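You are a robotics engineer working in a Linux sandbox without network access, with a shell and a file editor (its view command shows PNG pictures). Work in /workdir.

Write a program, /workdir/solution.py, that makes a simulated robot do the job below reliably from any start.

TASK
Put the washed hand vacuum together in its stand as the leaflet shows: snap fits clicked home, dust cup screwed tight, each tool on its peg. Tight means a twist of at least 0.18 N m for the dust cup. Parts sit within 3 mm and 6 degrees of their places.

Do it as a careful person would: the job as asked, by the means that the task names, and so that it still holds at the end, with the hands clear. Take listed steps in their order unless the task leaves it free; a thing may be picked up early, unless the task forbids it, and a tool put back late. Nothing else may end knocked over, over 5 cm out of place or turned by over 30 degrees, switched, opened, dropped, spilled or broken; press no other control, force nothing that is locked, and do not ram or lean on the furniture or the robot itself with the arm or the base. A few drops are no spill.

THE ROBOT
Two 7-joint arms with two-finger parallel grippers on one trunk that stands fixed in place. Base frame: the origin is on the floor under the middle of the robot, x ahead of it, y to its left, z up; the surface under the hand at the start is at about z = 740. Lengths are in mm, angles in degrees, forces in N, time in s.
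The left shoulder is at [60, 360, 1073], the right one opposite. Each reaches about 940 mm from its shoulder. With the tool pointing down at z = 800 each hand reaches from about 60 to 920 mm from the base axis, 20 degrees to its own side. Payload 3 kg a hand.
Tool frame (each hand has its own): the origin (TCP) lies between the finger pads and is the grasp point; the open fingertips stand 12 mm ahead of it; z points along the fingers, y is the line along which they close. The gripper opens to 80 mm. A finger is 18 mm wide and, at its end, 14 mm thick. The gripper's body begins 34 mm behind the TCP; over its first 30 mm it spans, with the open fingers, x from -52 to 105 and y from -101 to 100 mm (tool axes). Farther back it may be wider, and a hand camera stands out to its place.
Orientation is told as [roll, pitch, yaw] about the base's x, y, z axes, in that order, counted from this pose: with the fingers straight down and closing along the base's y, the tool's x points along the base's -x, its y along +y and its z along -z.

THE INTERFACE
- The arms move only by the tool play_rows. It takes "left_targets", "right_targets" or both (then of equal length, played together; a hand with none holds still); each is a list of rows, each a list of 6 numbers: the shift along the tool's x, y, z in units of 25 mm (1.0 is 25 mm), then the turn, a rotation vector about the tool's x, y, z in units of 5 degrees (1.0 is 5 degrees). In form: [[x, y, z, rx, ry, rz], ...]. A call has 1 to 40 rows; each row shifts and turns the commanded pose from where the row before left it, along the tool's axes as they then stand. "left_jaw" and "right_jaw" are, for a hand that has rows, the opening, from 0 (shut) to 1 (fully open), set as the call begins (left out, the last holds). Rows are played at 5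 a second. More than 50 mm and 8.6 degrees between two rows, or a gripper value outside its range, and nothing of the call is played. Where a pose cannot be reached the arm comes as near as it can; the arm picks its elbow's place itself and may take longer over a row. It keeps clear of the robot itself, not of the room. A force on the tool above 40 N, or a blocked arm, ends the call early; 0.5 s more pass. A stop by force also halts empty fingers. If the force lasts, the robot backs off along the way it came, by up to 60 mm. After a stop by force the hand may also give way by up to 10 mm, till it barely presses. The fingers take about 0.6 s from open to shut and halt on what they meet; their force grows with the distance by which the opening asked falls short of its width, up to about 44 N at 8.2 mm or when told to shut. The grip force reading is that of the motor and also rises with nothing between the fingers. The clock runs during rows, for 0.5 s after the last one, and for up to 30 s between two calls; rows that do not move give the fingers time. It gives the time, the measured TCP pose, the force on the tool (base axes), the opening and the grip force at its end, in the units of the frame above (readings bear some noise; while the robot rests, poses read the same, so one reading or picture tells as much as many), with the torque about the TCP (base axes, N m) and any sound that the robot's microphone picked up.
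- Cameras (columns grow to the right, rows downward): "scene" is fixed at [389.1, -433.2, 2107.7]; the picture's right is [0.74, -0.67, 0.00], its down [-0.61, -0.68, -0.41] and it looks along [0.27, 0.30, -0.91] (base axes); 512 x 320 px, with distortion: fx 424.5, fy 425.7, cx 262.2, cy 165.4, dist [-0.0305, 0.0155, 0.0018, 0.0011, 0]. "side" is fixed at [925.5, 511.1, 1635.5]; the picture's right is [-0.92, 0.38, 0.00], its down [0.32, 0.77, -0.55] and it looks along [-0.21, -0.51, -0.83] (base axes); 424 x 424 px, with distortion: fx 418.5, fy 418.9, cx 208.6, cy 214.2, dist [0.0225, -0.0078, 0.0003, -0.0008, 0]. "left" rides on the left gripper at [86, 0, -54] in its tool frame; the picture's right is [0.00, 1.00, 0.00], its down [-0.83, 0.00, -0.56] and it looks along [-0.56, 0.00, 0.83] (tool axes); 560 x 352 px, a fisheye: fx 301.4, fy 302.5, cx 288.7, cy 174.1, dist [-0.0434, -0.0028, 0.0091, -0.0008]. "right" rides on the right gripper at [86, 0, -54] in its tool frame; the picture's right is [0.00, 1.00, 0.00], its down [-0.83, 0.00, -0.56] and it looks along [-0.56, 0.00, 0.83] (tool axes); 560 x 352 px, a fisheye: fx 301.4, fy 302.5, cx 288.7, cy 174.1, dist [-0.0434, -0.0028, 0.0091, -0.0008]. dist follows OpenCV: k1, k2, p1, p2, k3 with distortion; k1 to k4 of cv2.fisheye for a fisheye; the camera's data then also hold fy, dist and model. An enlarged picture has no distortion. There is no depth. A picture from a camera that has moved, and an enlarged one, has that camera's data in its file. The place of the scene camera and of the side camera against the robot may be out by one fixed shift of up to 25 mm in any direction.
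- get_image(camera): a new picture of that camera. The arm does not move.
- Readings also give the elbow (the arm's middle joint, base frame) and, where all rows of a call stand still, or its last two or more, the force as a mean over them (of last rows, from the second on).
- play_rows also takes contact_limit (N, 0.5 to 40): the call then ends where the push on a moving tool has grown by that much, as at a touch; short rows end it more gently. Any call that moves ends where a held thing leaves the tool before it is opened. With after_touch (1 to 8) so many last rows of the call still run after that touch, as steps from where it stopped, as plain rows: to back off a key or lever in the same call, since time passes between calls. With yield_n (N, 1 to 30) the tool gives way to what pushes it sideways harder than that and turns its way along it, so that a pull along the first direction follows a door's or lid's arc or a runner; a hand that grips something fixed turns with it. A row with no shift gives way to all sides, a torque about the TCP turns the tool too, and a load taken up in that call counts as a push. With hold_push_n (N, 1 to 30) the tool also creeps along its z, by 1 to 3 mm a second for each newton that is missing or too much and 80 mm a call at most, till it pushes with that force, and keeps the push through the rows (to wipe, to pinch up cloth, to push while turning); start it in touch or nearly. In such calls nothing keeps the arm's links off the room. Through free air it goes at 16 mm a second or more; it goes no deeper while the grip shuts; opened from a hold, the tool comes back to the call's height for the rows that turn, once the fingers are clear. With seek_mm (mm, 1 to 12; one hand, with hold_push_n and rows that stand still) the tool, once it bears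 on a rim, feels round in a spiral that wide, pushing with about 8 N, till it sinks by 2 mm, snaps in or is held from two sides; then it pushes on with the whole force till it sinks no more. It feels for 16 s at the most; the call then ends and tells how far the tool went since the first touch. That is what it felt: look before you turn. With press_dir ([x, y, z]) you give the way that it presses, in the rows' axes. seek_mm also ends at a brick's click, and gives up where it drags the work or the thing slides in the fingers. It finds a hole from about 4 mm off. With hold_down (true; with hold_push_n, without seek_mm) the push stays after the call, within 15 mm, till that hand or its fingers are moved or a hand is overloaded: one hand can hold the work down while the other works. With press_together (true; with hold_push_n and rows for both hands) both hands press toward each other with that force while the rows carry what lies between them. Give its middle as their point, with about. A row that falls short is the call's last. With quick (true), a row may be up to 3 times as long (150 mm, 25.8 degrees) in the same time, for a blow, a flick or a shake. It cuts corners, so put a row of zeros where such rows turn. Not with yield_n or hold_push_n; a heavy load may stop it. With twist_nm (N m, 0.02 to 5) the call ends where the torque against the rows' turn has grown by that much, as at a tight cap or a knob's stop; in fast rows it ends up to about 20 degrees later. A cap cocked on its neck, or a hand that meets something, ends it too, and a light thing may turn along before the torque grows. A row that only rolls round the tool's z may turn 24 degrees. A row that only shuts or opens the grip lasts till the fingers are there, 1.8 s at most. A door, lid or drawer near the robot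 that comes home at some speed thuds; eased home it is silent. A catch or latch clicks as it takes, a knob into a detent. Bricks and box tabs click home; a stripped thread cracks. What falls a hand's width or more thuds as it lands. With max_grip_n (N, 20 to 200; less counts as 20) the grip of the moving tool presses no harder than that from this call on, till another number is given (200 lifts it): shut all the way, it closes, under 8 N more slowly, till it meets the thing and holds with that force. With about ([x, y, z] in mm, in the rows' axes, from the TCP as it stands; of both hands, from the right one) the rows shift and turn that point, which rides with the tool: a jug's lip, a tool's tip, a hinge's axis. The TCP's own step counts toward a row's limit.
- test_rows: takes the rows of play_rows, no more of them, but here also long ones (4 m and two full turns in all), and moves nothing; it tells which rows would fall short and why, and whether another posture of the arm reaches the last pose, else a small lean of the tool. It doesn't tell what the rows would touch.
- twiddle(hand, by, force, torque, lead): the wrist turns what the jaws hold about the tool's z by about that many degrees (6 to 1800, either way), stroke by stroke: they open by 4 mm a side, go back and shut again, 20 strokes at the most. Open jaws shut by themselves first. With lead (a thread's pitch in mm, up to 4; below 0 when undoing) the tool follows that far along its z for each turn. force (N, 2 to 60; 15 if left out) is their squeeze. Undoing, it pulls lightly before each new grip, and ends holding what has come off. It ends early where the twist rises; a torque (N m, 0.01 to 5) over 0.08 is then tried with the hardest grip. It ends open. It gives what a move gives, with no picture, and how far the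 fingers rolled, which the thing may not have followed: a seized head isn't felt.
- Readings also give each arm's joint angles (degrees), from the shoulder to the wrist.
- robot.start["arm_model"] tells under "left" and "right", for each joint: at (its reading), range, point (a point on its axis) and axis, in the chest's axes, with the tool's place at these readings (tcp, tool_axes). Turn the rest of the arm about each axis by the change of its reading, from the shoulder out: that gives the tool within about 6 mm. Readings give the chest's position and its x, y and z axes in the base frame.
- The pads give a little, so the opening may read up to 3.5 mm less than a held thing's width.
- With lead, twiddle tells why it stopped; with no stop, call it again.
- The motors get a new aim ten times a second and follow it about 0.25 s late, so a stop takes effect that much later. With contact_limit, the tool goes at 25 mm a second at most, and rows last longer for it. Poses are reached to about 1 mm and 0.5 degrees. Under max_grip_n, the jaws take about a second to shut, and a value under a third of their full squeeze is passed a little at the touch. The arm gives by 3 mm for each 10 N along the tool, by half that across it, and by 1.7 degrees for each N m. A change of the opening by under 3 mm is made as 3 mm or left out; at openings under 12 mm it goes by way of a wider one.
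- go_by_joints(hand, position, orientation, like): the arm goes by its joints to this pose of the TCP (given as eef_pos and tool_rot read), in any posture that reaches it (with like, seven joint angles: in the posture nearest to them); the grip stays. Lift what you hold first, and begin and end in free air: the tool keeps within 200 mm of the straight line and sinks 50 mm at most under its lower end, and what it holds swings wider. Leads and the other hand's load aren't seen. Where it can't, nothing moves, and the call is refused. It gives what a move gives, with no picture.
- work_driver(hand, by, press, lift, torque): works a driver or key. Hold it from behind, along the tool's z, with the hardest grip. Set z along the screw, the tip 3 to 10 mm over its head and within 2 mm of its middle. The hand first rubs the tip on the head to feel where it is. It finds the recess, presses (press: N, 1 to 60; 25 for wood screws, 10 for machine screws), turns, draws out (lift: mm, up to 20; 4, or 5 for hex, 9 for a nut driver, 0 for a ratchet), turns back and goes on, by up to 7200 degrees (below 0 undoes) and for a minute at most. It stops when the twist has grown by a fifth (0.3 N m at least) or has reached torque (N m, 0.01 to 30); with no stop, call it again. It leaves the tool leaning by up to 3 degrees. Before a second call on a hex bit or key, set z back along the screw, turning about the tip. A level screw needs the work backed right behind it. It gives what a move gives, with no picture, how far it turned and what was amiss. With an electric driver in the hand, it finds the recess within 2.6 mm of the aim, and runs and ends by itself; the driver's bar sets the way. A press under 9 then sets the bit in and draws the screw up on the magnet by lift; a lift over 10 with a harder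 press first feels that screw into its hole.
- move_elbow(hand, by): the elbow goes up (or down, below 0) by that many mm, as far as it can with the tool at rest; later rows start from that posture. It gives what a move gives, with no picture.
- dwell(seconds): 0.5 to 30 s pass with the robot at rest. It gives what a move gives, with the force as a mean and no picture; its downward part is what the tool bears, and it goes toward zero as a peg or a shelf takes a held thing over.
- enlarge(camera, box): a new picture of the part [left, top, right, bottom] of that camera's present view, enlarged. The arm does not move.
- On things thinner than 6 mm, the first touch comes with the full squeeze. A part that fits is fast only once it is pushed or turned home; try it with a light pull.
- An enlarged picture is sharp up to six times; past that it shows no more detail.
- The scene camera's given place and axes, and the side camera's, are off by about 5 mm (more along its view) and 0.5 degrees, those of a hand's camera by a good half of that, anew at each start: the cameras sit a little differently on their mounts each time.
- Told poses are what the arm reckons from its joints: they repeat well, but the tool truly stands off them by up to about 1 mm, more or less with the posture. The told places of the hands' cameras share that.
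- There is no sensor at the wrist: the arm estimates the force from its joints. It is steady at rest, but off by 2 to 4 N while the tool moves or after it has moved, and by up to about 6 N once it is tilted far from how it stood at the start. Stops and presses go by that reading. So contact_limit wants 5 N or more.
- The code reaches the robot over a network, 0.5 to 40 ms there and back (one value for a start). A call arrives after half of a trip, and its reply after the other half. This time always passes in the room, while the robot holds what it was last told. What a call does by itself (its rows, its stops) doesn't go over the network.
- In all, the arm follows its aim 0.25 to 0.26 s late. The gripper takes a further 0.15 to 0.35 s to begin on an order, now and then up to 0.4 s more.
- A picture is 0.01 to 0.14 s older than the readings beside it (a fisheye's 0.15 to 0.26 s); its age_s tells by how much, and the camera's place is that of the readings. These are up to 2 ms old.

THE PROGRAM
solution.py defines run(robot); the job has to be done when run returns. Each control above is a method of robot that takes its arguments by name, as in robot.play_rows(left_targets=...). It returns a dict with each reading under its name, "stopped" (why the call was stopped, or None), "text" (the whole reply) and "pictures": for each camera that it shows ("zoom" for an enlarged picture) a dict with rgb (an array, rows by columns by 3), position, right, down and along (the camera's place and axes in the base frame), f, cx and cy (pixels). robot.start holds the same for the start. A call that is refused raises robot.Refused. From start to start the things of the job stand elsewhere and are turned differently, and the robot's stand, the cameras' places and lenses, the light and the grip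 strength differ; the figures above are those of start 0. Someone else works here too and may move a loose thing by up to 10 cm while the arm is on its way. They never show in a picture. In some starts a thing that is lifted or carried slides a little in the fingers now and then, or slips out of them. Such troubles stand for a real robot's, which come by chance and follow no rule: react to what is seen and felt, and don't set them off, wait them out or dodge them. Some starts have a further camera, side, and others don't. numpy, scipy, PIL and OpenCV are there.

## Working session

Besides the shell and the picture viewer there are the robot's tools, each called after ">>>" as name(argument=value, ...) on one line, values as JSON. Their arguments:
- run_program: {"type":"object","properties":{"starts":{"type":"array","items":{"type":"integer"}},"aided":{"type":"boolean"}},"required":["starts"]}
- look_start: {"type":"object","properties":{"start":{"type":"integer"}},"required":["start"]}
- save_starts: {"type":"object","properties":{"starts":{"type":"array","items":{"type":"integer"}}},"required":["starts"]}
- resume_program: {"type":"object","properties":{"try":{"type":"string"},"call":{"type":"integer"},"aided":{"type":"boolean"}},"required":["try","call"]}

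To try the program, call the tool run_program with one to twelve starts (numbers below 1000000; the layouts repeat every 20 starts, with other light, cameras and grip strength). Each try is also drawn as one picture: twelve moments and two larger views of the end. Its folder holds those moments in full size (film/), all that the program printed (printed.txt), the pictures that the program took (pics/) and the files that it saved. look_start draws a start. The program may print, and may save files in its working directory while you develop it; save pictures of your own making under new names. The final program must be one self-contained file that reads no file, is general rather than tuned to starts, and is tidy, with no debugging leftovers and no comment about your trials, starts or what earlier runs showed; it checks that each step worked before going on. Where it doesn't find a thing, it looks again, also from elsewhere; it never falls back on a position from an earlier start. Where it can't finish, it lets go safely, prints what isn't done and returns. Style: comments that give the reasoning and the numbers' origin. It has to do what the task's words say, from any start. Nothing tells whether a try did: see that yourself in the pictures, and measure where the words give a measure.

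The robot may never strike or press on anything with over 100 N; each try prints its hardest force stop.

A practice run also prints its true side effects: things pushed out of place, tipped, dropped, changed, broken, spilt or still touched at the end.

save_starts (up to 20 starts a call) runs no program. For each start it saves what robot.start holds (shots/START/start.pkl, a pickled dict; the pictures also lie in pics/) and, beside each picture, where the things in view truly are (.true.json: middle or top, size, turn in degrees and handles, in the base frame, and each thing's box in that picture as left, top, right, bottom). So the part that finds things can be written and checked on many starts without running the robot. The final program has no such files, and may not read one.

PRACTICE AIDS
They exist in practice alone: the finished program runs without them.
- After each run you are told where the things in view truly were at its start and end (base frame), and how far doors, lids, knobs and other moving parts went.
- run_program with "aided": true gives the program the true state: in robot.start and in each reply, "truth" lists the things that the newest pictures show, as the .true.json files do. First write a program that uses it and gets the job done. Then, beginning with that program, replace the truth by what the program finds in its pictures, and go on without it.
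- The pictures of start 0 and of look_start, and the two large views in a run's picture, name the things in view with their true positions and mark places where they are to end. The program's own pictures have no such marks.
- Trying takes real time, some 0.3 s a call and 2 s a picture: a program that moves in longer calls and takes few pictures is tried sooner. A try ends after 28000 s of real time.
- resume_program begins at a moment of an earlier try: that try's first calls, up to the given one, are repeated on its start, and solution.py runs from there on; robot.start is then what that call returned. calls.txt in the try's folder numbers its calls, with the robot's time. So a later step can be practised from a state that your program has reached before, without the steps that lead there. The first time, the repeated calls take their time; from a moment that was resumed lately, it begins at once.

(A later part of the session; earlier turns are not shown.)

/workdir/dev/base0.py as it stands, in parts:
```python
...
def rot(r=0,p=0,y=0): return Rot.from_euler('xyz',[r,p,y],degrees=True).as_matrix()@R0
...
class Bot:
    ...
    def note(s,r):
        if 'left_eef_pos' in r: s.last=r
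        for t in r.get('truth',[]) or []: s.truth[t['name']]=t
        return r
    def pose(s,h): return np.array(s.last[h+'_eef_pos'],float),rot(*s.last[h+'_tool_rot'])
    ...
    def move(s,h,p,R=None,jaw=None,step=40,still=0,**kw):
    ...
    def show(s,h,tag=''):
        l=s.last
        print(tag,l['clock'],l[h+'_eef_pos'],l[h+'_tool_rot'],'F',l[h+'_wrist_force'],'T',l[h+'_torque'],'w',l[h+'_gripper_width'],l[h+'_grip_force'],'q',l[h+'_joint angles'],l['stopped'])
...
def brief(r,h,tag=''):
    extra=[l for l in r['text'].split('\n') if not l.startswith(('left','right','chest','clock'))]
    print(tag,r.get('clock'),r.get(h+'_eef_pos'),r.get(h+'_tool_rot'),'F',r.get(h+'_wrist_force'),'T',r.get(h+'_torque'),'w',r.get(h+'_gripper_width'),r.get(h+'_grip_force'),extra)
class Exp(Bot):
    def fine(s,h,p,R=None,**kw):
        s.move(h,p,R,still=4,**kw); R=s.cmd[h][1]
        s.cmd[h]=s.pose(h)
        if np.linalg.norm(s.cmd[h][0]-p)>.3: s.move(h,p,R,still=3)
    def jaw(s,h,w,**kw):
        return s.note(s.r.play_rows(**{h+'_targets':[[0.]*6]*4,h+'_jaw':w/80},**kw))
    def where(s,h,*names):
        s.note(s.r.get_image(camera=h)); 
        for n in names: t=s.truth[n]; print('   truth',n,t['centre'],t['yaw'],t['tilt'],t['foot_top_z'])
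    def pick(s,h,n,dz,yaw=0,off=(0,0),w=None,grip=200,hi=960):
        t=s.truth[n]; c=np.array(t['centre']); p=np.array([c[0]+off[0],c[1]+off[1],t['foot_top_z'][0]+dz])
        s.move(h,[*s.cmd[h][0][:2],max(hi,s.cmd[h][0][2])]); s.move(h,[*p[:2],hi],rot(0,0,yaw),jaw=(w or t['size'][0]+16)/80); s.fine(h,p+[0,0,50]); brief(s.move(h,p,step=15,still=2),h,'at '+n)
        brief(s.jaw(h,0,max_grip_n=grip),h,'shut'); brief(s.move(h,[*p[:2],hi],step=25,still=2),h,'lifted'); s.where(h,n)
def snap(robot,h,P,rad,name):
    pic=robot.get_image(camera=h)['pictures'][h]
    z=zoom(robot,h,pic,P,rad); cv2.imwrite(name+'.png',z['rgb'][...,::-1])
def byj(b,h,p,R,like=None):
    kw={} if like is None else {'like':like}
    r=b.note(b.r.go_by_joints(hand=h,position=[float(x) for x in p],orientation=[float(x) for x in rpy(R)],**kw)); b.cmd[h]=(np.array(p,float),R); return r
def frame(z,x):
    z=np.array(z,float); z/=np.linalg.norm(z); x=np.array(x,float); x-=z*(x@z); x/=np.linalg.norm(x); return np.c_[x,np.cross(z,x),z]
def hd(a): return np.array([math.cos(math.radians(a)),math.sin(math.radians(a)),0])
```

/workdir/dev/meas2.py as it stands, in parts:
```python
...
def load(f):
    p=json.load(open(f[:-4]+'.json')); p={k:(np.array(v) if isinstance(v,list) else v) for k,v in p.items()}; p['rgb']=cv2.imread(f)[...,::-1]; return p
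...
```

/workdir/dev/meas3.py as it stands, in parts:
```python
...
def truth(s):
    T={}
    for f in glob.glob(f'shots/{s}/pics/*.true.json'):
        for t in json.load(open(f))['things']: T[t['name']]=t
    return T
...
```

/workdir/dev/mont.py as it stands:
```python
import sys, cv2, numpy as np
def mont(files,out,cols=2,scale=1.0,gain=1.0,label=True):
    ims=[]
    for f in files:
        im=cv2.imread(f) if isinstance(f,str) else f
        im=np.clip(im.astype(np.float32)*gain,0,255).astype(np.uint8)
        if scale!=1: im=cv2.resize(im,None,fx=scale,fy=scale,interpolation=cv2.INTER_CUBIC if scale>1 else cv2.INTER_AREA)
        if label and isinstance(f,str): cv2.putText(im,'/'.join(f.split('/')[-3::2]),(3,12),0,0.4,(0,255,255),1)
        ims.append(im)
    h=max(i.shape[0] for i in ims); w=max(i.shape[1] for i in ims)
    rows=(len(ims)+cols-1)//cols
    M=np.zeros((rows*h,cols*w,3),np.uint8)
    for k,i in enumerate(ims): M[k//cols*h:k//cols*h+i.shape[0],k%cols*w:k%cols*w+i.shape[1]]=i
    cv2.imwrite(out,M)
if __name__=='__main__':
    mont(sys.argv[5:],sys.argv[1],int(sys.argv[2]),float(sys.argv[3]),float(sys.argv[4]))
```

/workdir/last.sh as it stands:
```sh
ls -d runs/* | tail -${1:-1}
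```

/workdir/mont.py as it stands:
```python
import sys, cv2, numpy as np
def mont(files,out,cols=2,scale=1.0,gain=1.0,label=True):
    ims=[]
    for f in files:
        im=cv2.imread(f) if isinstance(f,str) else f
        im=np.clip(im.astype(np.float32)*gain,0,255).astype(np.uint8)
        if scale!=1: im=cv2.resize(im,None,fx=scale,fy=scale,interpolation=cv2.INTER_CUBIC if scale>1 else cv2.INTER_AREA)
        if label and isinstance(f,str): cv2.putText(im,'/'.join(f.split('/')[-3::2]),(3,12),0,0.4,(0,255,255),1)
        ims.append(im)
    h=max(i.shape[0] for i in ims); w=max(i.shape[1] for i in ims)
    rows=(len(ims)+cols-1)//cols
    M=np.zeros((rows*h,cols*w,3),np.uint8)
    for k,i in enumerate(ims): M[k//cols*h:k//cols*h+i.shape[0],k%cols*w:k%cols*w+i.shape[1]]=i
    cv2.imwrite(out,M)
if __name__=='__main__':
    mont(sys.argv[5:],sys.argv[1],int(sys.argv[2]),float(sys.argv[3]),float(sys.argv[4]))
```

>>> resume_program(try="018_start9", call=270, aided=true)

```text
start 9: the program ran to its end; ended at 369 s after 69 calls; force stops 0; side effects: vac cup is still touched; picture: runs/020_start9/film.png
truly, at the start (base frame, mm): battery pack middle [753.0, 224.0, 780.0], turned -95.0 degrees; sealing ring middle [660.0, 132.0, 760.0], turned -95.0 degrees; foam sleeve middle [580.0, 255.0, 764.0], turned 1.0 degrees; mesh strainer middle [741.0, 94.0, 768.0], turned -128.0 degrees; extension tube middle [630.0, -443.0, 796.0], turned -173.0 degrees; crevice nozzle middle [605.0, -345.0, 788.0], turned -176.0 degrees; dusting brush middle [576.0, -460.0, 772.0], turned 41.0 degrees; mattress nozzle middle [679.0, -407.0, 775.0], turned -30.0 degrees; motor unit middle [669.0, 232.0, 787.0], turned -95.0 degrees; pleated filter middle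 [740.0, 171.0, 758.0], turned -101.0 degrees; dust cup middle [746.0, -368.0, 782.0], turned -87.0 degrees; nose cone middle [767.0, -435.0, 765.0], turned -81.0 degrees; vacuum parts tray middle [664.0, 182.0, 751.0], turned -95.0 degrees; nozzle tray middle [664.0, -423.0, 745.0], turned -87.0 degrees; vacuum stand middle [678.0, -130.0, 763.0], turned -90.0 degrees
truly, at the end (base frame, mm): battery pack middle [678.0, -35.0, 794.0], turned 101.0 degrees; sealing ring middle [678.0, -35.0, 875.0], turned 89.0 degrees; extension tube middle [630.0, -443.0, 796.0], turned -173.0 degrees; crevice nozzle middle [605.0, -345.0, 788.0], turned -176.0 degrees; dusting brush middle [576.0, -459.0, 772.0], turned 41.0 degrees; mattress nozzle middle [679.0, -407.0, 775.0], turned -30.0 degrees; motor unit middle [678.0, -35.0, 859.0], turned 90.0 degrees; dust cup middle [678.0, -35.0, 914.0], turned 94.0 degrees; nose cone middle [767.0, -435.0, 765.0], turned -81.0 degrees; vacuum stand middle [678.0, -130.0, 763.0], turned -90.0 degrees; vacuum parts tray middle [665.0, 182.0, 751.0], turned -95.0 degrees; vacuum leaflet middle [939.0, -117.0, 873.0], turned -90.0 degrees; nozzle tray middle [664.0, -422.0, 745.0], turned -87.0 degrees
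shut [678.1, -36.0, 935.7] 100.3 F [0.1, -1.3, 0.0] Tz 0.01 cup -87.0 882.0 mot -95.0  []
cmd [676.6   -36.525 920.56 ]
press [678.1, -35.5, 935.7] 100.3 F [-2.7, -2.9, 24.5] Tz 0.02 cup -87.0 882.0 mot -95.0  []
turn [678.1, -35.5, 935.3] 70.4 F [-2.0, -2.3, 23.9] Tz 0.06 cup -117.0 882.0 mot -95.0  []
turn [677.7, -35.5, 934.9] 40.5 F [-2.2, -1.1, 21.9] Tz -0.03 cup -147.0 881.0 mot -95.0  []
turn [677.8, -35.4, 934.5] 10.4 F [-1.1, -0.9, 21.7] Tz -0.09 cup -177.0 881.0 mot -95.0  []
turn [678.2, -36.0, 934.3] -19.5 F [-1.2, 0.3, 23.5] Tz -0.13 cup 153.0 880.0 mot -95.0  []
turn [677.8, -35.5, 933.9] -49.6 F [-0.7, -0.8, 25.1] Tz -0.07 cup 123.0 880.0 mot -96.0  []
turn [677.7, -35.6, 933.6] -79.5 F [-0.9, 1.3, 24.1] Tz -0.01 cup 93.0 880.0 mot -96.0  []
shut [678.4, -35.7, 935.6] 100.0 F [-1.1, -0.1, -0.2] Tz -0.15 cup 93.0 880.0 mot -96.0  []
cmd [676.85 -36.6  920.56]
press [678.4, -34.9, 935.6] 100.0 F [-2.7, -1.7, 24.2] Tz -0.13 cup 93.0 880.0 mot -96.0  []
turn [678.0, -35.6, 935.2] 70.2 F [-1.1, 0.0, 22.0] Tz -0.15 cup 63.0 880.0 mot -96.0  []
turn [678.4, -35.4, 934.8] 40.5 F [-3.2, -2.1, 23.2] Tz 0.02 cup 34.0 879.0 mot -96.0  []
turn [678.5, -35.5, 934.6] 10.3 F [-0.5, -0.3, 22.2] Tz -0.11 cup 3.0 879.0 mot -96.0  []
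turn [678.2, -35.8, 934.2] -19.6 F [-1.3, -0.4, 23.2] Tz 0.0 cup -27.0 879.0 mot -96.0  []
turn [678.2, -35.3, 933.8] -49.5 F [0.1, -1.4, 23.1] Tz 0.04 cup -57.0 878.0 mot -96.0  []
turn [678.3, -35.2, 933.4] -79.6 F [-1.6, -0.1, 20.8] Tz 0.0 cup -87.0 878.0 mot -96.0  []
shut [678.2, -35.5, 935.9] 100.2 F [-0.8, -0.6, -1.2] Tz -0.1 cup -87.0 878.0 mot -96.0  []
cmd [677.05 -36.5  920.8 ]
press [678.3, -35.2, 935.7] 100.2 F [-2.7, -1.7, 23.5] Tz -0.01 cup -87.0 878.0 mot -96.0  []
turn [678.1, -35.1, 935.6] 70.4 F [-2.2, 0.9, 22.1] Tz 0.04 cup -117.0 878.0 mot -121.0  []
turn [678.0, -34.7, 935.5] 40.2 F [-2.3, -1.5, 23.9] Tz 0.03 cup -147.0 878.0 mot -151.0  []
turn [678.2, -34.7, 935.4] 10.3 F [-2.1, -0.9, 23.6] Tz -0.05 cup -177.0 878.0 mot 179.0  []
turn [678.5, -35.5, 935.7] -19.8 F [-1.4, -0.8, 24.9] Tz 0.13 cup 153.0 878.0 mot 149.0  []
turn [677.7, -35.4, 935.4] -49.7 F [-1.2, -0.5, 27.6] Tz 0.09 cup 123.0 878.0 mot 119.0  []
turn [677.7, -35.1, 935.4] -79.6 F [-1.8, 0.4, 27.6] Tz 0.04 cup 94.0 878.0 mot 90.0  []
```

```bash
cd /workdir; head -9 $(./last.sh)/printed.txt | cut -c1-200
```

```text
shut [678.1, -36.0, 935.7] 100.3 F [0.1, -1.3, 0.0] Tz 0.01 cup -87.0 882.0 mot -95.0  []
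cmd [676.6   -36.525 920.56 ]
press [678.1, -35.5, 935.7] 100.3 F [-2.7, -2.9, 24.5] Tz 0.02 cup -87.0 882.0 mot -95.0  []
turn [678.1, -35.5, 935.3] 70.4 F [-2.0, -2.3, 23.9] Tz 0.06 cup -117.0 882.0 mot -95.0  []
turn [677.7, -35.5, 934.9] 40.5 F [-2.2, -1.1, 21.9] Tz -0.03 cup -147.0 881.0 mot -95.0  []
turn [677.8, -35.4, 934.5] 10.4 F [-1.1, -0.9, 21.7] Tz -0.09 cup -177.0 881.0 mot -95.0  []
turn [678.2, -36.0, 934.3] -19.5 F [-1.2, 0.3, 23.5] Tz -0.13 cup 153.0 880.0 mot -95.0  []
turn [677.8, -35.5, 933.9] -49.6 F [-0.7, -0.8, 25.1] Tz -0.07 cup 123.0 880.0 mot -96.0  []
turn [677.7, -35.6, 933.6] -79.5 F [-0.9, 1.3, 24.1] Tz -0.01 cup 93.0 880.0 mot -96.0  []
```

```bash
cd /workdir; awk '$1>270' runs/020_start9/calls.txt | awk '{printf "%s:%s:%s ",$1,$2,substr($4,1,4)}'; cat dev/base0.py > solution.py; cat >> solution.py <<'E'
def run(robot):
    b=Exp(robot); h='right'; S=np.array([678.2,-35.5,936])
    def tr(tag,r):
        b.note(robot.get_image(camera=h)); c=b.truth['dust cup']; m=b.truth['motor unit']
        print(tag,r[h+'_eef_pos'],r[h+'_tool_rot'][2],'F',r[h+'_wrist_force'],'Tz',r[h+'_torque'][2],r['left_torque'][2],'cup',c['yaw'],c['foot_top_z'][0],'mot',m['yaw'],r['stopped'] or '',[l for l in r['text'].split('\n') if 'heard' in l])
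    b.show(h); b.cmd[h]=(np.array([678.2,-35.5,920.]),rot(0,0,-50))
    b.move(h,S,still=1); b.jaw(h,58); b.move(h,S+[0,0,100]); b.move(h,S+[0,0,100],rot(0,0,90))
    L='left'; z=hd(-80)*math.cos(.07)-[0,0,math.sin(.07)]; R=frame(z,[0,0,1]); P=np.array([678.2,-35.5,832])-5*z
    b.jaw(L,70); byj(b,L,P-z*90+[0,0,80],R,[25,37,0,109,140,63,21]); b.fine(L,P-z*60,R); b.fine(L,P); b.show(L)
    brief(b.jaw(L,0),L,'hold')
    b.fine(h,S+[0,0,20],rot(0,0,140)); b.fine(h,S); b.show(h)
    r=b.jaw(h,0); tr('shut',r); snap(robot,h,S+[0,0,-40],100,'a'); cv2.imwrite('b.png',robot.enlarge(camera='scene',box=[170,50,330,170])['pictures']['zoom']['rgb'][...,::-1])
    y=140
    for k in range(40):
        y-=10 if k<2 else 3
        r=b.move(h,S,rot(0,0,y),still=2); tr('turn %d'%y,r)
        if 'heard' in r['text'] or r['stopped']: break
E
```

```text
271:290.1:play 272:291.9:play 273:292.8:play 274:296.5:play 275:297.8:play 276:299.6:play 277:299.6:get_ 278:301.3:play 279:302.6:play 280:303.7:play 281:303.8:get_ 282:305.5:play 283:305.5:get_ 284:307.2:play 285:307.3:get_ 286:309.0:play 287:309.0:get_ 288:310.7:play 289:310.8:get_ 290:312.7:play 291:312.7:get_ 292:314.4:play 293:314.5:get_ 294:315.4:play 295:317.1:play 296:320.0:play 297:323.8:play 298:325.1:play 299:326.8:play 300:326.8:get_ 301:328.5:play 302:329.9:play 303:331.0:play 304:331.0:get_ 305:332.7:play 306:332.8:get_ 307:334.5:play 308:334.5:get_ 309:336.2:play 310:336.3:get_ 311:338.0:play 312:338.0:get_ 313:339.9:play 314:340.0:get_ 315:341.7:play 316:341.7:get_ 317:342.6:play 318:344.2:play 319:347.1:play 320:350.8:play 321:352.1:play 322:353.9:play 323:353.9:get_ 324:355.6:play 325:356.9:play 326:358.0:play 327:358.1:get_ 328:359.8:play 329:359.8:get_ 330:361.5:play 331:361.6:get_ 332:363.3:play 333:363.3:get_ 334:365.0:play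 335:365.1:get_ 336:367.0:play 337:367.0:get_ 338:368.7:play 339:368.8:get_ 
```

>>> resume_program(try="020_start9", call=314, aided=true)

```text
start 9: the program ran to its end; ended at 417 s after 100 calls; force stops 0; side effects: vac motor is still touched; vac cup is still touched; picture: runs/021_start9/film.png
truly, at the start (base frame, mm): battery pack middle [753.0, 224.0, 780.0], turned -95.0 degrees; sealing ring middle [660.0, 132.0, 760.0], turned -95.0 degrees; foam sleeve middle [580.0, 255.0, 764.0], turned 1.0 degrees; mesh strainer middle [741.0, 94.0, 768.0], turned -128.0 degrees; extension tube middle [630.0, -443.0, 796.0], turned -173.0 degrees; crevice nozzle middle [605.0, -345.0, 788.0], turned -176.0 degrees; dusting brush middle [576.0, -460.0, 772.0], turned 41.0 degrees; mattress nozzle middle [679.0, -407.0, 775.0], turned -30.0 degrees; motor unit middle [669.0, 232.0, 787.0], turned -95.0 degrees; pleated filter middle [740.0, 171.0, 758.0], turned -101.0 degrees; dust cup middle [746.0, -368.0, 782.0], turned -87.0 degrees; nose cone middle [767.0, -435.0, 765.0], turned -81.0 degrees; vacuum parts tray middle [664.0, 182.0, 751.0], turned -95.0 degrees; nozzle tray middle [664.0, -423.0, 745.0], turned -87.0 degrees; vacuum stand middle [678.0, -130.0, 763.0], turned -90.0 degrees
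truly, at the end (base frame, mm): battery pack middle [677.0, -32.0, 795.0], turned -137.0 degrees; sealing ring middle [681.0, -32.0, 877.0], turned -140.0 degrees; extension tube middle [630.0, -443.0, 796.0], turned -173.0 degrees; crevice nozzle middle [605.0, -345.0, 788.0], turned -176.0 degrees; dusting brush middle [576.0, -459.0, 772.0], turned 41.0 degrees; mattress nozzle middle [679.0, -407.0, 775.0], turned -30.0 degrees; motor unit middle [680.0, -32.0, 860.0], turned -137.0 degrees; dust cup middle [683.0, -31.0, 915.0], turned -140.0 degrees; nose cone middle [767.0, -435.0, 765.0], turned -81.0 degrees; vacuum stand middle [677.0, -128.0, 763.0], turned -89.0 degrees; vacuum parts tray middle [665.0, 182.0, 751.0], turned -95.0 degrees; vacuum leaflet middle [939.0, -117.0, 873.0], turned -90.0 degrees; nozzle tray middle [664.0, -422.0, 745.0], turned -87.0 degrees
78 [677.6, -35.3, 936.0] 78.8 F [-2.8, -2.0, -0.3] Tz 0.37 0.03 cup -115.0 878.0 mot -115.0  []
turn 75 [677.7, -35.4, 936.0] 75.9 F [-3.5, -0.6, 0.2] Tz 0.61 -0.11 cup -118.0 878.0 mot -118.0  []
turn 72 [677.4, -35.1, 936.1] 73.6 F [-4.7, -2.5, 0.5] Tz 0.82 -0.35 cup -120.0 878.0 mot -120.0  []
turn 69 [677.5, -35.1, 936.1] 70.7 F [-4.8, 1.3, -0.3] Tz 0.98 -0.45 cup -123.0 878.0 mot -122.0  []
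turn 66 [678.0, -34.4, 935.8] 67.8 F [-3.9, 1.2, -0.4] Tz 0.99 -0.46 cup -126.0 878.0 mot -125.0  []
turn 63 [677.6, -34.0, 935.9] 64.6 F [-4.3, 0.6, -0.6] Tz 0.9 -0.41 cup -129.0 878.0 mot -128.0  []
turn 60 [677.5, -33.9, 935.9] 61.7 F [-5.2, 1.3, -0.8] Tz 0.85 -0.39 cup -132.0 878.0 mot -131.0  []
turn 57 [677.0, -33.9, 935.9] 58.4 F [-6.6, 2.8, 0.4] Tz 0.78 -0.4 cup -135.0 878.0 mot -134.0  []
turn 54 [676.7, -33.5, 936.0] 55.7 F [-6.8, 1.4, 0.0] Tz 0.85 -0.4 cup -136.0 878.0 mot -135.0  []
turn 51 [676.5, -33.6, 936.0] 52.6 F [-6.9, 1.0, 1.0] Tz 0.92 -0.33 cup -136.0 878.0 mot -135.0  []
turn 48 [675.9, -33.9, 936.1] 49.7 F [-7.4, 0.6, 0.6] Tz 0.83 -0.33 cup -136.0 878.0 mot -135.0  []
turn 45 [676.2, -33.6, 936.1] 46.3 F [-7.4, 1.9, -0.2] Tz 0.78 -0.29 cup -136.0 878.0 mot -135.0  []
turn 42 [676.1, -33.1, 936.1] 43.4 F [-7.4, 1.2, 1.0] Tz 0.73 -0.27 cup -137.0 878.0 mot -135.0  []
turn 39 [675.8, -33.0, 936.1] 40.2 F [-8.2, 1.1, 0.6] Tz 0.62 -0.17 cup -136.0 878.0 mot -134.0  []
turn 36 [676.3, -33.1, 936.1] 37.2 F [-6.0, 2.6, -0.5] Tz 0.48 -0.04 cup -136.0 878.0 mot -134.0  []
turn 33 [676.1, -33.5, 936.2] 33.9 F [-8.0, 2.1, -1.4] Tz 0.44 0.04 cup -136.0 878.0 mot -134.0  []
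turn 30 [676.2, -33.2, 936.3] 30.7 F [-8.7, 1.8, 0.5] Tz 0.32 0.09 cup -136.0 878.0 mot -134.0  []
turn 27 [676.0, -33.2, 936.2] 28.3 F [-5.5, 1.7, 0.5] Tz 0.74 -0.22 cup -137.0 878.0 mot -134.0  []
turn 24 [676.2, -32.9, 936.2] 26.2 F [-5.4, 1.3, 1.9] Tz 0.97 -0.48 cup -137.0 878.0 mot -135.0  []
turn 21 [675.8, -33.1, 936.3] 23.3 F [-8.1, 0.8, 0.6] Tz 1.08 -0.58 cup -138.0 878.0 mot -135.0  []
turn 18 [675.7, -32.9, 936.4] 19.8 F [-9.1, 1.4, 1.9] Tz 1.01 -0.56 cup -138.0 878.0 mot -135.0  []
turn 15 [675.6, -33.1, 936.4] 16.7 F [-10.1, 0.4, 0.1] Tz 0.87 -0.38 cup -139.0 878.0 mot -136.0  []
turn 12 [675.4, -32.7, 936.5] 13.7 F [-9.0, 1.4, 0.2] Tz 0.89 -0.48 cup -140.0 877.0 mot -137.0  []
turn 9 [675.2, -32.6, 936.7] 10.9 F [-10.2, 1.4, 2.2] Tz 1.03 -0.48 cup -140.0 877.0 mot -138.0  []
turn 6 [674.5, -32.3, 936.9] 7.2 F [-12.2, 1.5, 3.8] Tz 0.63 -0.29 cup -140.0 877.0 mot -137.0  []
```

```bash
cd /workdir; d=$(./last.sh); head -24 $d/printed.txt | cut -c1-200;  python dev/mont.py v/a.png 2 1 1.3 $d/a.png $d/b.png
```

```text
 340.0 [678.1, -35.3, 933.6] [0.3, -0.2, -49.5] F [0.0, -1.3, 23.0] T [-0.11, 0.1, 0.04] w 48.6 29.9 q [32.4, 34.3, -5.7, 90.1, 3.7, 55.5, 75.1] None
 359.5 [676.8, -30.4, 832.3] [-0.1, 85.8, 99.8] F [-1.9, -3.6, 2.7] T [0.9, 0.46, 0.22] w 70.3 0.1 q [33.3, 53.0, -15.4, 96.6, 122.6, 78.5, 33.0] None
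hold 361.4 [676.7, -30.3, 832.3] [0.1, 85.8, 100.0] F [-2.0, -3.5, 2.5] T [0.88, 0.46, 0.22] w 47.9 29.8 []
 368.3 [678.2, -35.1, 936.1] [0.1, 0.3, 139.9] F [0.0, -1.6, -0.3] T [0.19, -0.09, -0.04] w 58.6 0.1 q [12.2, 35.7, 19.3, 89.4, -13.6, 57.2, -104.4] None
shut [678.1, -35.5, 936.2] 139.9 F [0.4, -1.2, -0.5] Tz 0.01 0.23 cup -56.0 878.0 mot -96.0  []
turn 130 [678.0, -35.6, 936.1] 130.0 F [-0.1, 0.1, 0.2] Tz 0.03 0.24 cup -66.0 878.0 mot -96.0  []
turn 120 [678.0, -35.6, 935.9] 120.0 F [-1.4, -1.3, 0.3] Tz -0.04 0.28 cup -76.0 878.0 mot -96.0  []
turn 117 [677.7, -35.9, 935.9] 117.1 F [-1.9, -1.5, -0.1] Tz -0.06 0.31 cup -79.0 878.0 mot -96.0  []
turn 114 [677.9, -35.9, 935.9] 114.0 F [-1.1, -1.9, -1.0] Tz 0.08 0.37 cup -82.0 878.0 mot -96.0  []
turn 111 [677.8, -35.9, 935.8] 110.8 F [-1.3, -0.7, -0.2] Tz -0.03 0.33 cup -85.0 878.0 mot -96.0  []
turn 108 [677.8, -35.7, 935.8] 108.0 F [-2.3, -2.3, 0.0] Tz -0.02 0.39 cup -88.0 878.0 mot -96.0  []
turn 105 [677.9, -35.6, 935.8] 105.4 F [-3.8, -2.4, -0.3] Tz 0.17 0.23 cup -90.0 878.0 mot -96.0  []
turn 102 [678.0, -35.6, 935.8] 102.7 F [-4.4, -2.0, -0.9] Tz 0.55 -0.16 cup -93.0 878.0 mot -96.0  []
turn 99 [677.6, -36.2, 935.6] 100.3 F [-3.0, -1.6, -0.5] Tz 0.57 -0.14 cup -95.0 878.0 mot -97.0  []
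turn 96 [677.7, -35.7, 935.7] 97.8 F [-3.0, -3.7, -1.0] Tz 1.0 -0.59 cup -97.0 878.0 mot -98.0  []
turn 93 [677.5, -35.2, 936.1] 95.2 F [-1.8, -1.0, 0.2] Tz 0.98 -0.6 cup -99.0 878.0 mot -99.0  []
turn 90 [677.8, -35.2, 936.1] 91.3 F [-2.2, -1.4, 0.1] Tz 0.89 -0.3 cup -103.0 878.0 mot -103.0  []
turn 87 [677.5, -35.1, 936.1] 88.2 F [-0.8, -2.4, -0.1] Tz 0.89 -0.24 cup -106.0 878.0 mot -106.0  []
turn 84 [677.5, -35.3, 936.0] 85.1 F [-3.8, -0.3, 0.4] Tz 0.71 -0.16 cup -109.0 878.0 mot -109.0  []
turn 81 [677.5, -35.2, 936.0] 82.1 F [-3.4, -0.4, 1.5] Tz 0.63 -0.02 cup -112.0 878.0 mot -112.0  []
turn 78 [677.6, -35.3, 936.0] 78.8 F [-2.8, -2.0, -0.3] Tz 0.37 0.03 cup -115.0 878.0 mot -115.0  []
turn 75 [677.7, -35.4, 936.0] 75.9 F [-3.5, -0.6, 0.2] Tz 0.61 -0.11 cup -118.0 878.0 mot -118.0  []
turn 72 [677.4, -35.1, 936.1] 73.6 F [-4.7, -2.5, 0.5] Tz 0.82 -0.35 cup -120.0 878.0 mot -120.0  []
turn 69 [677.5, -35.1, 936.1] 70.7 F [-4.8, 1.3, -0.3] Tz 0.98 -0.45 cup -123.0 878.0 mot -122.0  []
```

View /workdir/v/a.png

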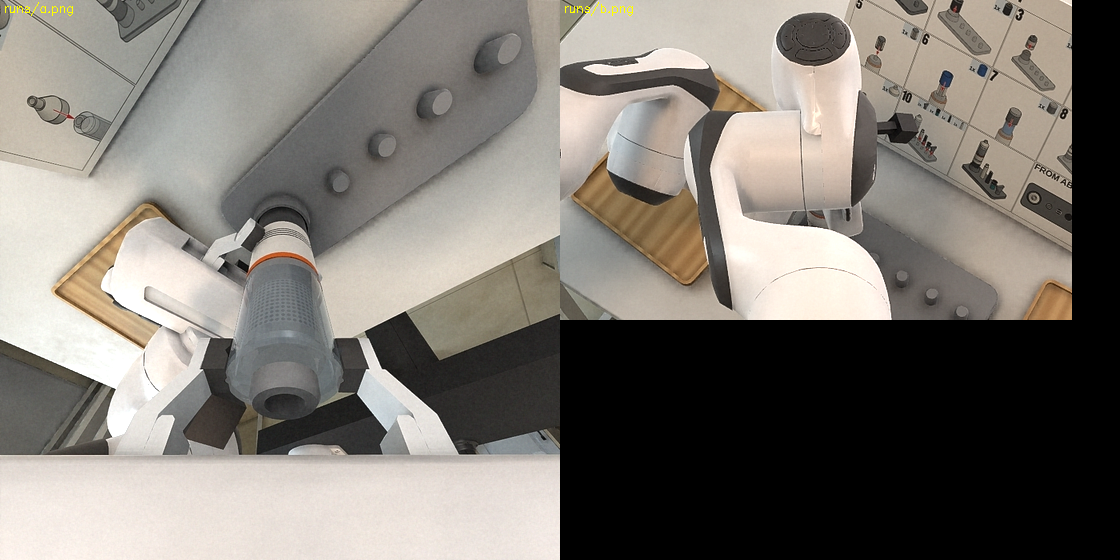

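```bash
cd /workdir; awk '$1>314' runs/021_start9/calls.txt | head -42 | awk '{printf "%s:%s:%s ",$1,$2,substr($4,1,4)}'; cat dev/base0.py > solution.py; cat >> solution.py <<'E'
def run(robot):
    b=Exp(robot); h='right'; S=np.array([678.2,-35.5,0]); L='left'
    b.show(h); b.show(L)
    b.jaw(h,60); b.jaw(L,70); b.move(h,[678,-35,1010]); p,R=b.cmd[L]; b.move(L,p-R[:,2]*70); b.move(L,p-R[:,2]*100+[0,0,150]); byj(b,L,[560,300,1020],rot(0,0,0),[6,0,2,127,0,52,8])
    b.move(h,[700,-400,1010],rot(0,0,0)); b.where(h,'nose cone','dust cup')
    def press(name,p,R,z0):
        r=b.move(h,p+[0,0,z0],R,still=2); F0=np.array(r[h+'_wrist_force'])
        for dz in (z0-6,3,0,-3,-6,-9,-12,-15):
            r=b.move(h,p+[0,0,dz],R,step=3,still=2); b.note(robot.get_image(camera=h)); t=b.truth[name]
            print(name,dz,r[h+'_eef_pos'],(r[h+'_wrist_force']-F0).round(1),t['centre'],t['foot_top_z'],t['tilt'],t['yaw'],r['stopped'] or '',[l for l in r['text'].split('\n') if 'heard' in l])
            if 'heard' in r['text']: break
        b.move(h,p,R,still=1)
    b.pick(h,'nose cone',14,hi=1000,w=64)
    b.fine(h,S+[0,0,985]); press('nose cone',S+[0,0,954],rot(0,0,0),20); b.jaw(h,62); b.move(h,S+[0,0,1030],still=3); b.where(h,'nose cone'); snap(robot,h,S+[0,0,950],60,'a')
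    b.move(h,[630,-400,1030]); b.where(h,'extension tube')
    c=np.array(b.truth['extension tube']['centre']); R=rot(0,0,90); R=Rot.from_rotvec([math.radians(22),0,0]).as_matrix()@rot(0,0,-90)
    p=np.array([c[0],c[1],746+76.]); b.move(h,p+[0,0,120],R,jaw=.5); b.fine(h,p+[0,0,60]); b.fine(h,p); brief(b.jaw(h,0),h); b.move(h,p+[0,0,130]); b.show(h)
    b.move(h,[678,-200,950]); b.move(h,[678,-200,880]); b.fine(h,[678,-105,880]); b.where(h,'extension tube'); press('extension tube',np.array([678,-105,836.]),R,26); b.jaw(h,40); 
    b.move(h,[678,-160,900],still=3); b.where(h,'extension tube'); snap(robot,h,[678,-105,800],80,'b')
    b.move(h,[678,-300,1000]); b.move(h,[678,-400,1000],rot(0,0,0)); b.where(h,'dusting brush')
    b.pick(h,'dusting brush',44,hi=960,w=50); b.fine(h,[678,-195,960],rot(0,0,0)); press('dusting brush',np.array([678,-195,804.]),rot(0,0,0),50)
E
```

```text
315:340.9:play 316:342.6:play 317:343.8:play 318:348.1:play 319:349.8:play 320:353.2:go_b 321:355.1:play 322:356.5:play 323:358.2:play 324:359.5:play 325:361.4:play 326:364.1:play 327:365.5:play 328:367.0:play 329:368.3:play 330:370.0:play 331:370.0:get_ 332:370.1:get_ 333:370.1:enla 334:370.2:enla 335:371.5:play 336:371.5:get_ 337:372.8:play 338:372.9:get_ 339:374.0:play 340:374.0:get_ 341:375.1:play 342:375.1:get_ 343:376.3:play 344:376.3:get_ 345:377.4:play 346:377.4:get_ 347:378.6:play 348:378.6:get_ 349:379.7:play 350:379.7:get_ 351:380.9:play 352:380.9:get_ 353:382.0:play 354:382.0:get_ 355:383.2:play 356:383.2:get_ 
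```

>>> resume_program(try="021_start9", call=352, aided=true)

```text
start 9: the program ran to its end; ended at 489 s after 92 calls; force stops 3, the hardest at 44 N; side effects: vac brush is still touched; vac tube is still touched; picture: runs/022_start9/film.png
truly, at the start (base frame, mm): battery pack middle [753.0, 224.0, 780.0], turned -95.0 degrees; sealing ring middle [660.0, 132.0, 760.0], turned -95.0 degrees; foam sleeve middle [580.0, 255.0, 764.0], turned 1.0 degrees; mesh strainer middle [741.0, 94.0, 768.0], turned -128.0 degrees; extension tube middle [630.0, -443.0, 796.0], turned -173.0 degrees; crevice nozzle middle [605.0, -345.0, 788.0], turned -176.0 degrees; dusting brush middle [576.0, -460.0, 772.0], turned 41.0 degrees; mattress nozzle middle [679.0, -407.0, 775.0], turned -30.0 degrees; motor unit middle [669.0, 232.0, 787.0], turned -95.0 degrees; pleated filter middle [740.0, 171.0, 758.0], turned -101.0 degrees; dust cup middle [746.0, -368.0, 782.0], turned -87.0 degrees; nose cone middle [767.0, -435.0, 765.0], turned -81.0 degrees; vacuum parts tray middle [664.0, 182.0, 751.0], turned -95.0 degrees; nozzle tray middle [664.0, -423.0, 745.0], turned -87.0 degrees; vacuum stand middle [678.0, -130.0, 763.0], turned -90.0 degrees
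truly, at the end (base frame, mm): battery pack middle [677.0, -35.0, 794.0], turned -91.0 degrees; sealing ring middle [689.0, -20.0, 879.0], turned -92.0 degrees; extension tube middle [677.0, -104.0, 810.0], turned -172.0 degrees; crevice nozzle middle [605.0, -345.0, 788.0], turned -176.0 degrees; dusting brush middle [681.0, -195.0, 803.0], turned 39.0 degrees; mattress nozzle middle [679.0, -407.0, 775.0], turned -30.0 degrees; motor unit middle [686.0, -23.0, 863.0], turned -91.0 degrees; dust cup middle [694.0, -11.0, 916.0], turned -89.0 degrees; nose cone middle [701.0, 0.0, 960.0], turned -76.0 degrees; vacuum stand middle [678.0, -130.0, 763.0], turned -90.0 degrees; nozzle tray middle [664.0, -422.0, 745.0], turned -87.0 degrees; vacuum leaflet middle [939.0, -117.0, 873.0], turned -90.0 degrees; vacuum parts tray middle [665.0, 182.0, 751.0], turned -95.0 degrees
 1 -81.0  ['heard: snap']
   truth nose cone [678.0, -35.0, 960.0] -80.0 0 [941.0, 979.0]
   truth extension tube [630.0, -443.0, 796.0] -173.0 0 [746.0, 846.0]
 437.5 [630.1, -442.8, 822.1] [0.0, 21.9, -89.7] F [-1.7, -0.5, -0.6] T [0.02, -0.26, -0.09] w 22.9 30.3 []
 438.8 [630.1, -442.9, 952.4] [0.0, 21.9, -89.7] F [-0.9, -0.4, -2.2] T [0.13, -0.26, 0.05] w 22.9 29.7 q [3.6, 16.9, -18.3, 115.2, 31.3, 58.8, 56.6] None
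   truth extension tube [679.0, -106.0, 856.0] -173.0 0 [806.0, 906.0]
extension tube 20 [677.9, -105.6, 854.0] [  2.5   4.8 -17.8] [678.0, -106.0, 828.0] [778.0, 878.0] 1 -173.0  ['heard: pop']
   truth extension tube [678.0, -105.0, 810.0] -172.0 0 [760.0, 860.0]
   truth dusting brush [576.0, -459.0, 772.0] 41.0 0 [746.0, 798.0]
at dusting brush 464.0 [575.7, -458.6, 789.6] [-0.2, -0.1, -0.2] F [-0.8, -1.3, -0.7] T [0.12, -0.27, 0.07] w 49.9 0.1 []
shut 465.7 [575.7, -458.6, 789.6] [-0.1, -0.1, 0.2] F [-1.4, -1.0, -1.0] T [0.13, -0.32, 0.06] w 32.0 30.4 []
lifted 468.0 [575.1, -459.0, 959.4] [-0.1, -0.1, 0.2] F [-2.1, -1.7, -1.4] T [0.16, -0.34, -0.03] w 32.0 29.9 []
   truth dusting brush [576.0, -459.0, 942.0] 40.0 0 [916.0, 968.0]
dusting brush 44 [678.2, -194.4, 848.5] [ 1.9 -0.5 -0.8] [678.0, -194.0, 831.0] [805.0, 857.0] 0 40.0  []
dusting brush 3 [680.8, -194.7, 821.7] [-4.8 -5.6 25.4] [680.0, -194.0, 804.0] [778.0, 831.0] 2 40.0  []
dusting brush 0 [681.0, -194.6, 820.9] [-4.1 -5.4 28.6] [681.0, -194.0, 804.0] [777.0, 831.0] 3 40.0  []
dusting brush -3 [681.7, -194.9, 820.1] [-6.1 -6.6 33.8] [681.0, -194.0, 803.0] [776.0, 830.0] 3 40.0  []
dusting brush -6 [682.7, -194.3, 819.6] [-6.9 -6.9 37.2] [681.0, -194.0, 803.0] [775.0, 831.0] 4 40.0  []
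dusting brush -9 [684.0, -193.4, 819.7] [ 0.7 -0.5  2.9] [682.0, -193.0, 803.0] [775.0, 831.0] 5 40.0 stopped in row 2 (right hand): the force on the tool passed its limit at 41 N (the readings are from after the stop); the commanded pose is now the measured one []
dusting brush -12 [685.2, -194.5, 818.0] [-0.4 -0.8  3.1] [682.0, -195.0, 802.0] [773.0, 830.0] 7 40.0 stopped in row 10 (right hand): the force on the tool passed its limit at 44 N (the readings are from after the stop); the commanded pose is now the measured one []
dusting brush -15 [685.7, -194.6, 817.2] [-0.8  0.5  5.5] [683.0, -194.0, 801.0] [772.0, 831.0] 8 40.0 stopped in row 9 (right hand): the force on the tool passed its limit at 43 N (the readings are from after the stop); the commanded pose is now the measured one []
```

```bash
cd /workdir; d=$(./last.sh); head -24 $d/printed.txt | cut -c1-200;  python dev/mont.py v/a.png 2 .8 1.3 $d/a.png $d/b.png
```

```text
 380.9 [677.5, -36.2, 935.6] [0.0, 0.3, 100.3] F [-2.8, -2.3, -0.1] T [-0.04, 0.21, 0.78] w 47.0 30.0 q [17.2, 34.7, 12.8, 89.9, -9.1, 56.5, -67.4] None
 380.9 [676.6, -30.3, 832.4] [0.2, 85.8, 99.1] F [-0.5, -1.9, 1.6] T [0.73, 0.4, -0.35] w 47.9 29.5 q [33.1, 53.4, -15.6, 96.0, 121.6, 79.2, 33.5] None
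   truth nose cone [767.0, -435.0, 765.0] -81.0 0 [746.0, 784.0]
   truth dust cup [677.0, -35.0, 914.0] -94.0 0 [878.0, 950.0]
at nose cone 401.6 [767.0, -434.9, 759.7] [-0.1, 0.2, 0.1] F [-0.9, 0.1, -0.6] T [0.0, -0.14, -0.01] w 64.0 0.1 []
shut 403.5 [767.0, -434.9, 759.8] [-0.1, 0.2, 0.1] F [-0.6, 0.0, -0.7] T [0.02, -0.11, -0.01] w 47.7 29.8 []
lifted 406.5 [766.4, -434.8, 1000.0] [-0.1, 0.2, 0.1] F [-0.7, -0.3, -0.1] T [-0.03, -0.15, -0.03] w 47.7 29.8 []
   truth nose cone [767.0, -435.0, 1005.0] -81.0 0 [986.0, 1024.0]
nose cone 14 [677.6, -35.3, 968.2] [-0.3  0.5  0.4] [677.0, -35.0, 973.0] [954.0, 993.0] 0 -81.0  []
nose cone 3 [677.6, -35.3, 956.6] [ 0.2  0.4 -0.5] [677.0, -35.0, 961.0] [942.0, 981.0] 0 -81.0  []
nose cone 0 [677.9, -35.1, 956.4] [-1.1  0.6  2.7] [678.0, -35.0, 961.0] [942.0, 981.0] 0 -81.0  []
nose cone -3 [678.0, -35.2, 956.0] [-2.  -0.6  6.5] [678.0, -35.0, 961.0] [942.0, 980.0] 0 -81.0  []
nose cone -6 [679.1, -34.5, 956.1] [-1.1 -1.2 11. ] [679.0, -34.0, 961.0] [942.0, 980.0] 0 -81.0  []
nose cone -9 [678.9, -34.6, 955.9] [-0.5 -0.9 15.9] [679.0, -34.0, 961.0] [942.0, 980.0] 0 -81.0  []
nose cone -12 [679.7, -34.3, 954.8] [-2.   0.3 19.8] [680.0, -34.0, 960.0] [941.0, 980.0] 1 -81.0  ['heard: snap']
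   truth nose cone [678.0, -35.0, 960.0] -80.0 0 [941.0, 979.0]
   truth extension tube [630.0, -443.0, 796.0] -173.0 0 [746.0, 846.0]
 437.5 [630.1, -442.8, 822.1] [0.0, 21.9, -89.7] F [-1.7, -0.5, -0.6] T [0.02, -0.26, -0.09] w 22.9 30.3 []
 438.8 [630.1, -442.9, 952.4] [0.0, 21.9, -89.7] F [-0.9, -0.4, -2.2] T [0.13, -0.26, 0.05] w 22.9 29.7 q [3.6, 16.9, -18.3, 115.2, 31.3, 58.8, 56.6] None
   truth extension tube [679.0, -106.0, 856.0] -173.0 0 [806.0, 906.0]
extension tube 20 [677.9, -105.6, 854.0] [  2.5   4.8 -17.8] [678.0, -106.0, 828.0] [778.0, 878.0] 1 -173.0  ['heard: pop']
   truth extension tube [678.0, -105.0, 810.0] -172.0 0 [760.0, 860.0]
   truth dusting brush [576.0, -459.0, 772.0] 41.0 0 [746.0, 798.0]
at dusting brush 464.0 [575.7, -458.6, 789.6] [-0.2, -0.1, -0.2] F [-0.8, -1.3, -0.7] T [0.12, -0.27, 0.07] w 49.9 0.1 []
```

View /workdir/v/a.png

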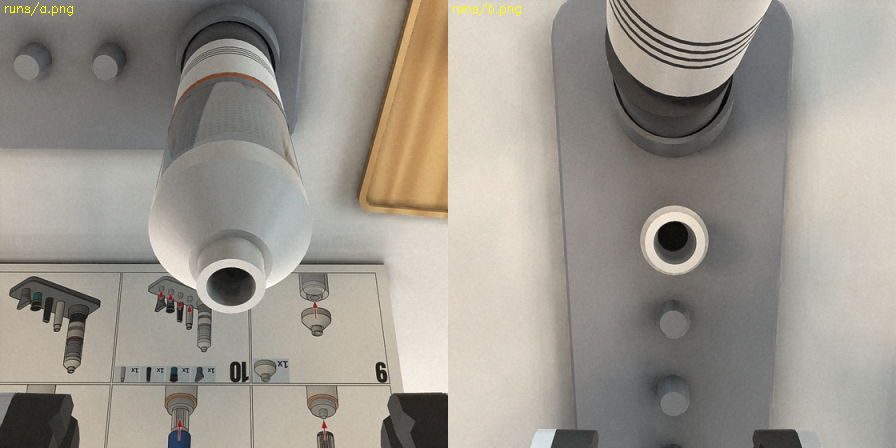

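```bash
cd /workdir; cat dev/base0.py > solution.py; cat >> solution.py <<'E'
import pickle
def run(robot):
    b=Exp(robot); out=[]
    for h,s in (('left',1),('right',-1)):
        b.move(h,[480,s*420,1040],rot(0,0,0))
    for h,s in (('left',1),('right',-1)):
        for x,y,yaw in ((700,450,-90),(720,180,-90),(640,100,0),(720,30,90),(700,250,90),(580,350,0)):
            r=b.move(h,[x,s*y,1010],rot(0,0,s*yaw),still=4,step=48)
            pic=b.note(robot.get_image(camera=h))['pictures'][h]
            out.append(('survey',h,pic,b.pose(h),r[h+'_gripper_width']))
            if r['stopped']: print(h,x,y,r['stopped'])
        b.move(h,[420,s*420,1060],rot(0,0,0))
    pickle.dump((b.truth,out,{k:v for k,v in robot.start.items() if k not in('pictures','truth')}),open('views.pkl','wb'))
E
python - <<'E'
import pickle
s=pickle.load(open('/workdir/shots/9/start.pkl','rb')); print(s.keys()); 
for k,v in s['arm_model']['left'].items(): print(k,v)
E
```

```text
dict_keys(['stopped', 'text', 'clock', 'left_eef_pos', 'left_tool_rot', 'left_wrist_force', 'left_torque', 'left_gripper_width', 'left_grip_force', 'left_joint angles', 'left_elbow', 'right_eef_pos', 'right_tool_rot', 'right_wrist_force', 'right_torque', 'right_gripper_width', 'right_grip_force', 'right_joint angles', 'right_elbow', 'chest position', 'chest axes', 'pictures', 'arm_model'])
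at [8.46, 12.2, 4.93, 112.68, -1.27, 55.17, 14.04]
range [[-164.0, 164.0], [-99.0, 99.0], [-164.0, 164.0], [6.0, 174.0], [-164.0, 164.0], [-33.0, 179.0], [-209.0, 119.0]]
point [[60.0, 360.0, 0.0], [60.0, 360.0, 0.0], [126.1, 350.2, 308.9], [204.5, 331.3, 291.5], [556.5, 245.4, 139.8], [556.5, 245.4, 139.8], [641.8, 224.1, 32.8]]
axis [[0.0, 0.0, -1.0], [0.1471, 0.9891, 0.0], [-0.2091, 0.0311, -0.9774], [0.2297, 0.9731, -0.0182], [-0.7964, 0.1987, 0.5713], [0.242, 0.9703, 0.0], [0.0001, 0.0, 1.0]]
slides [False, False, False, False, False, False, False]
tcp [641.8, 224.1, -67.2]
tool_axes [[-1.0, -0.0006, 0.0001], [-0.0006, 1.0, 0.0], [-0.0001, 0.0, -1.0]]
```

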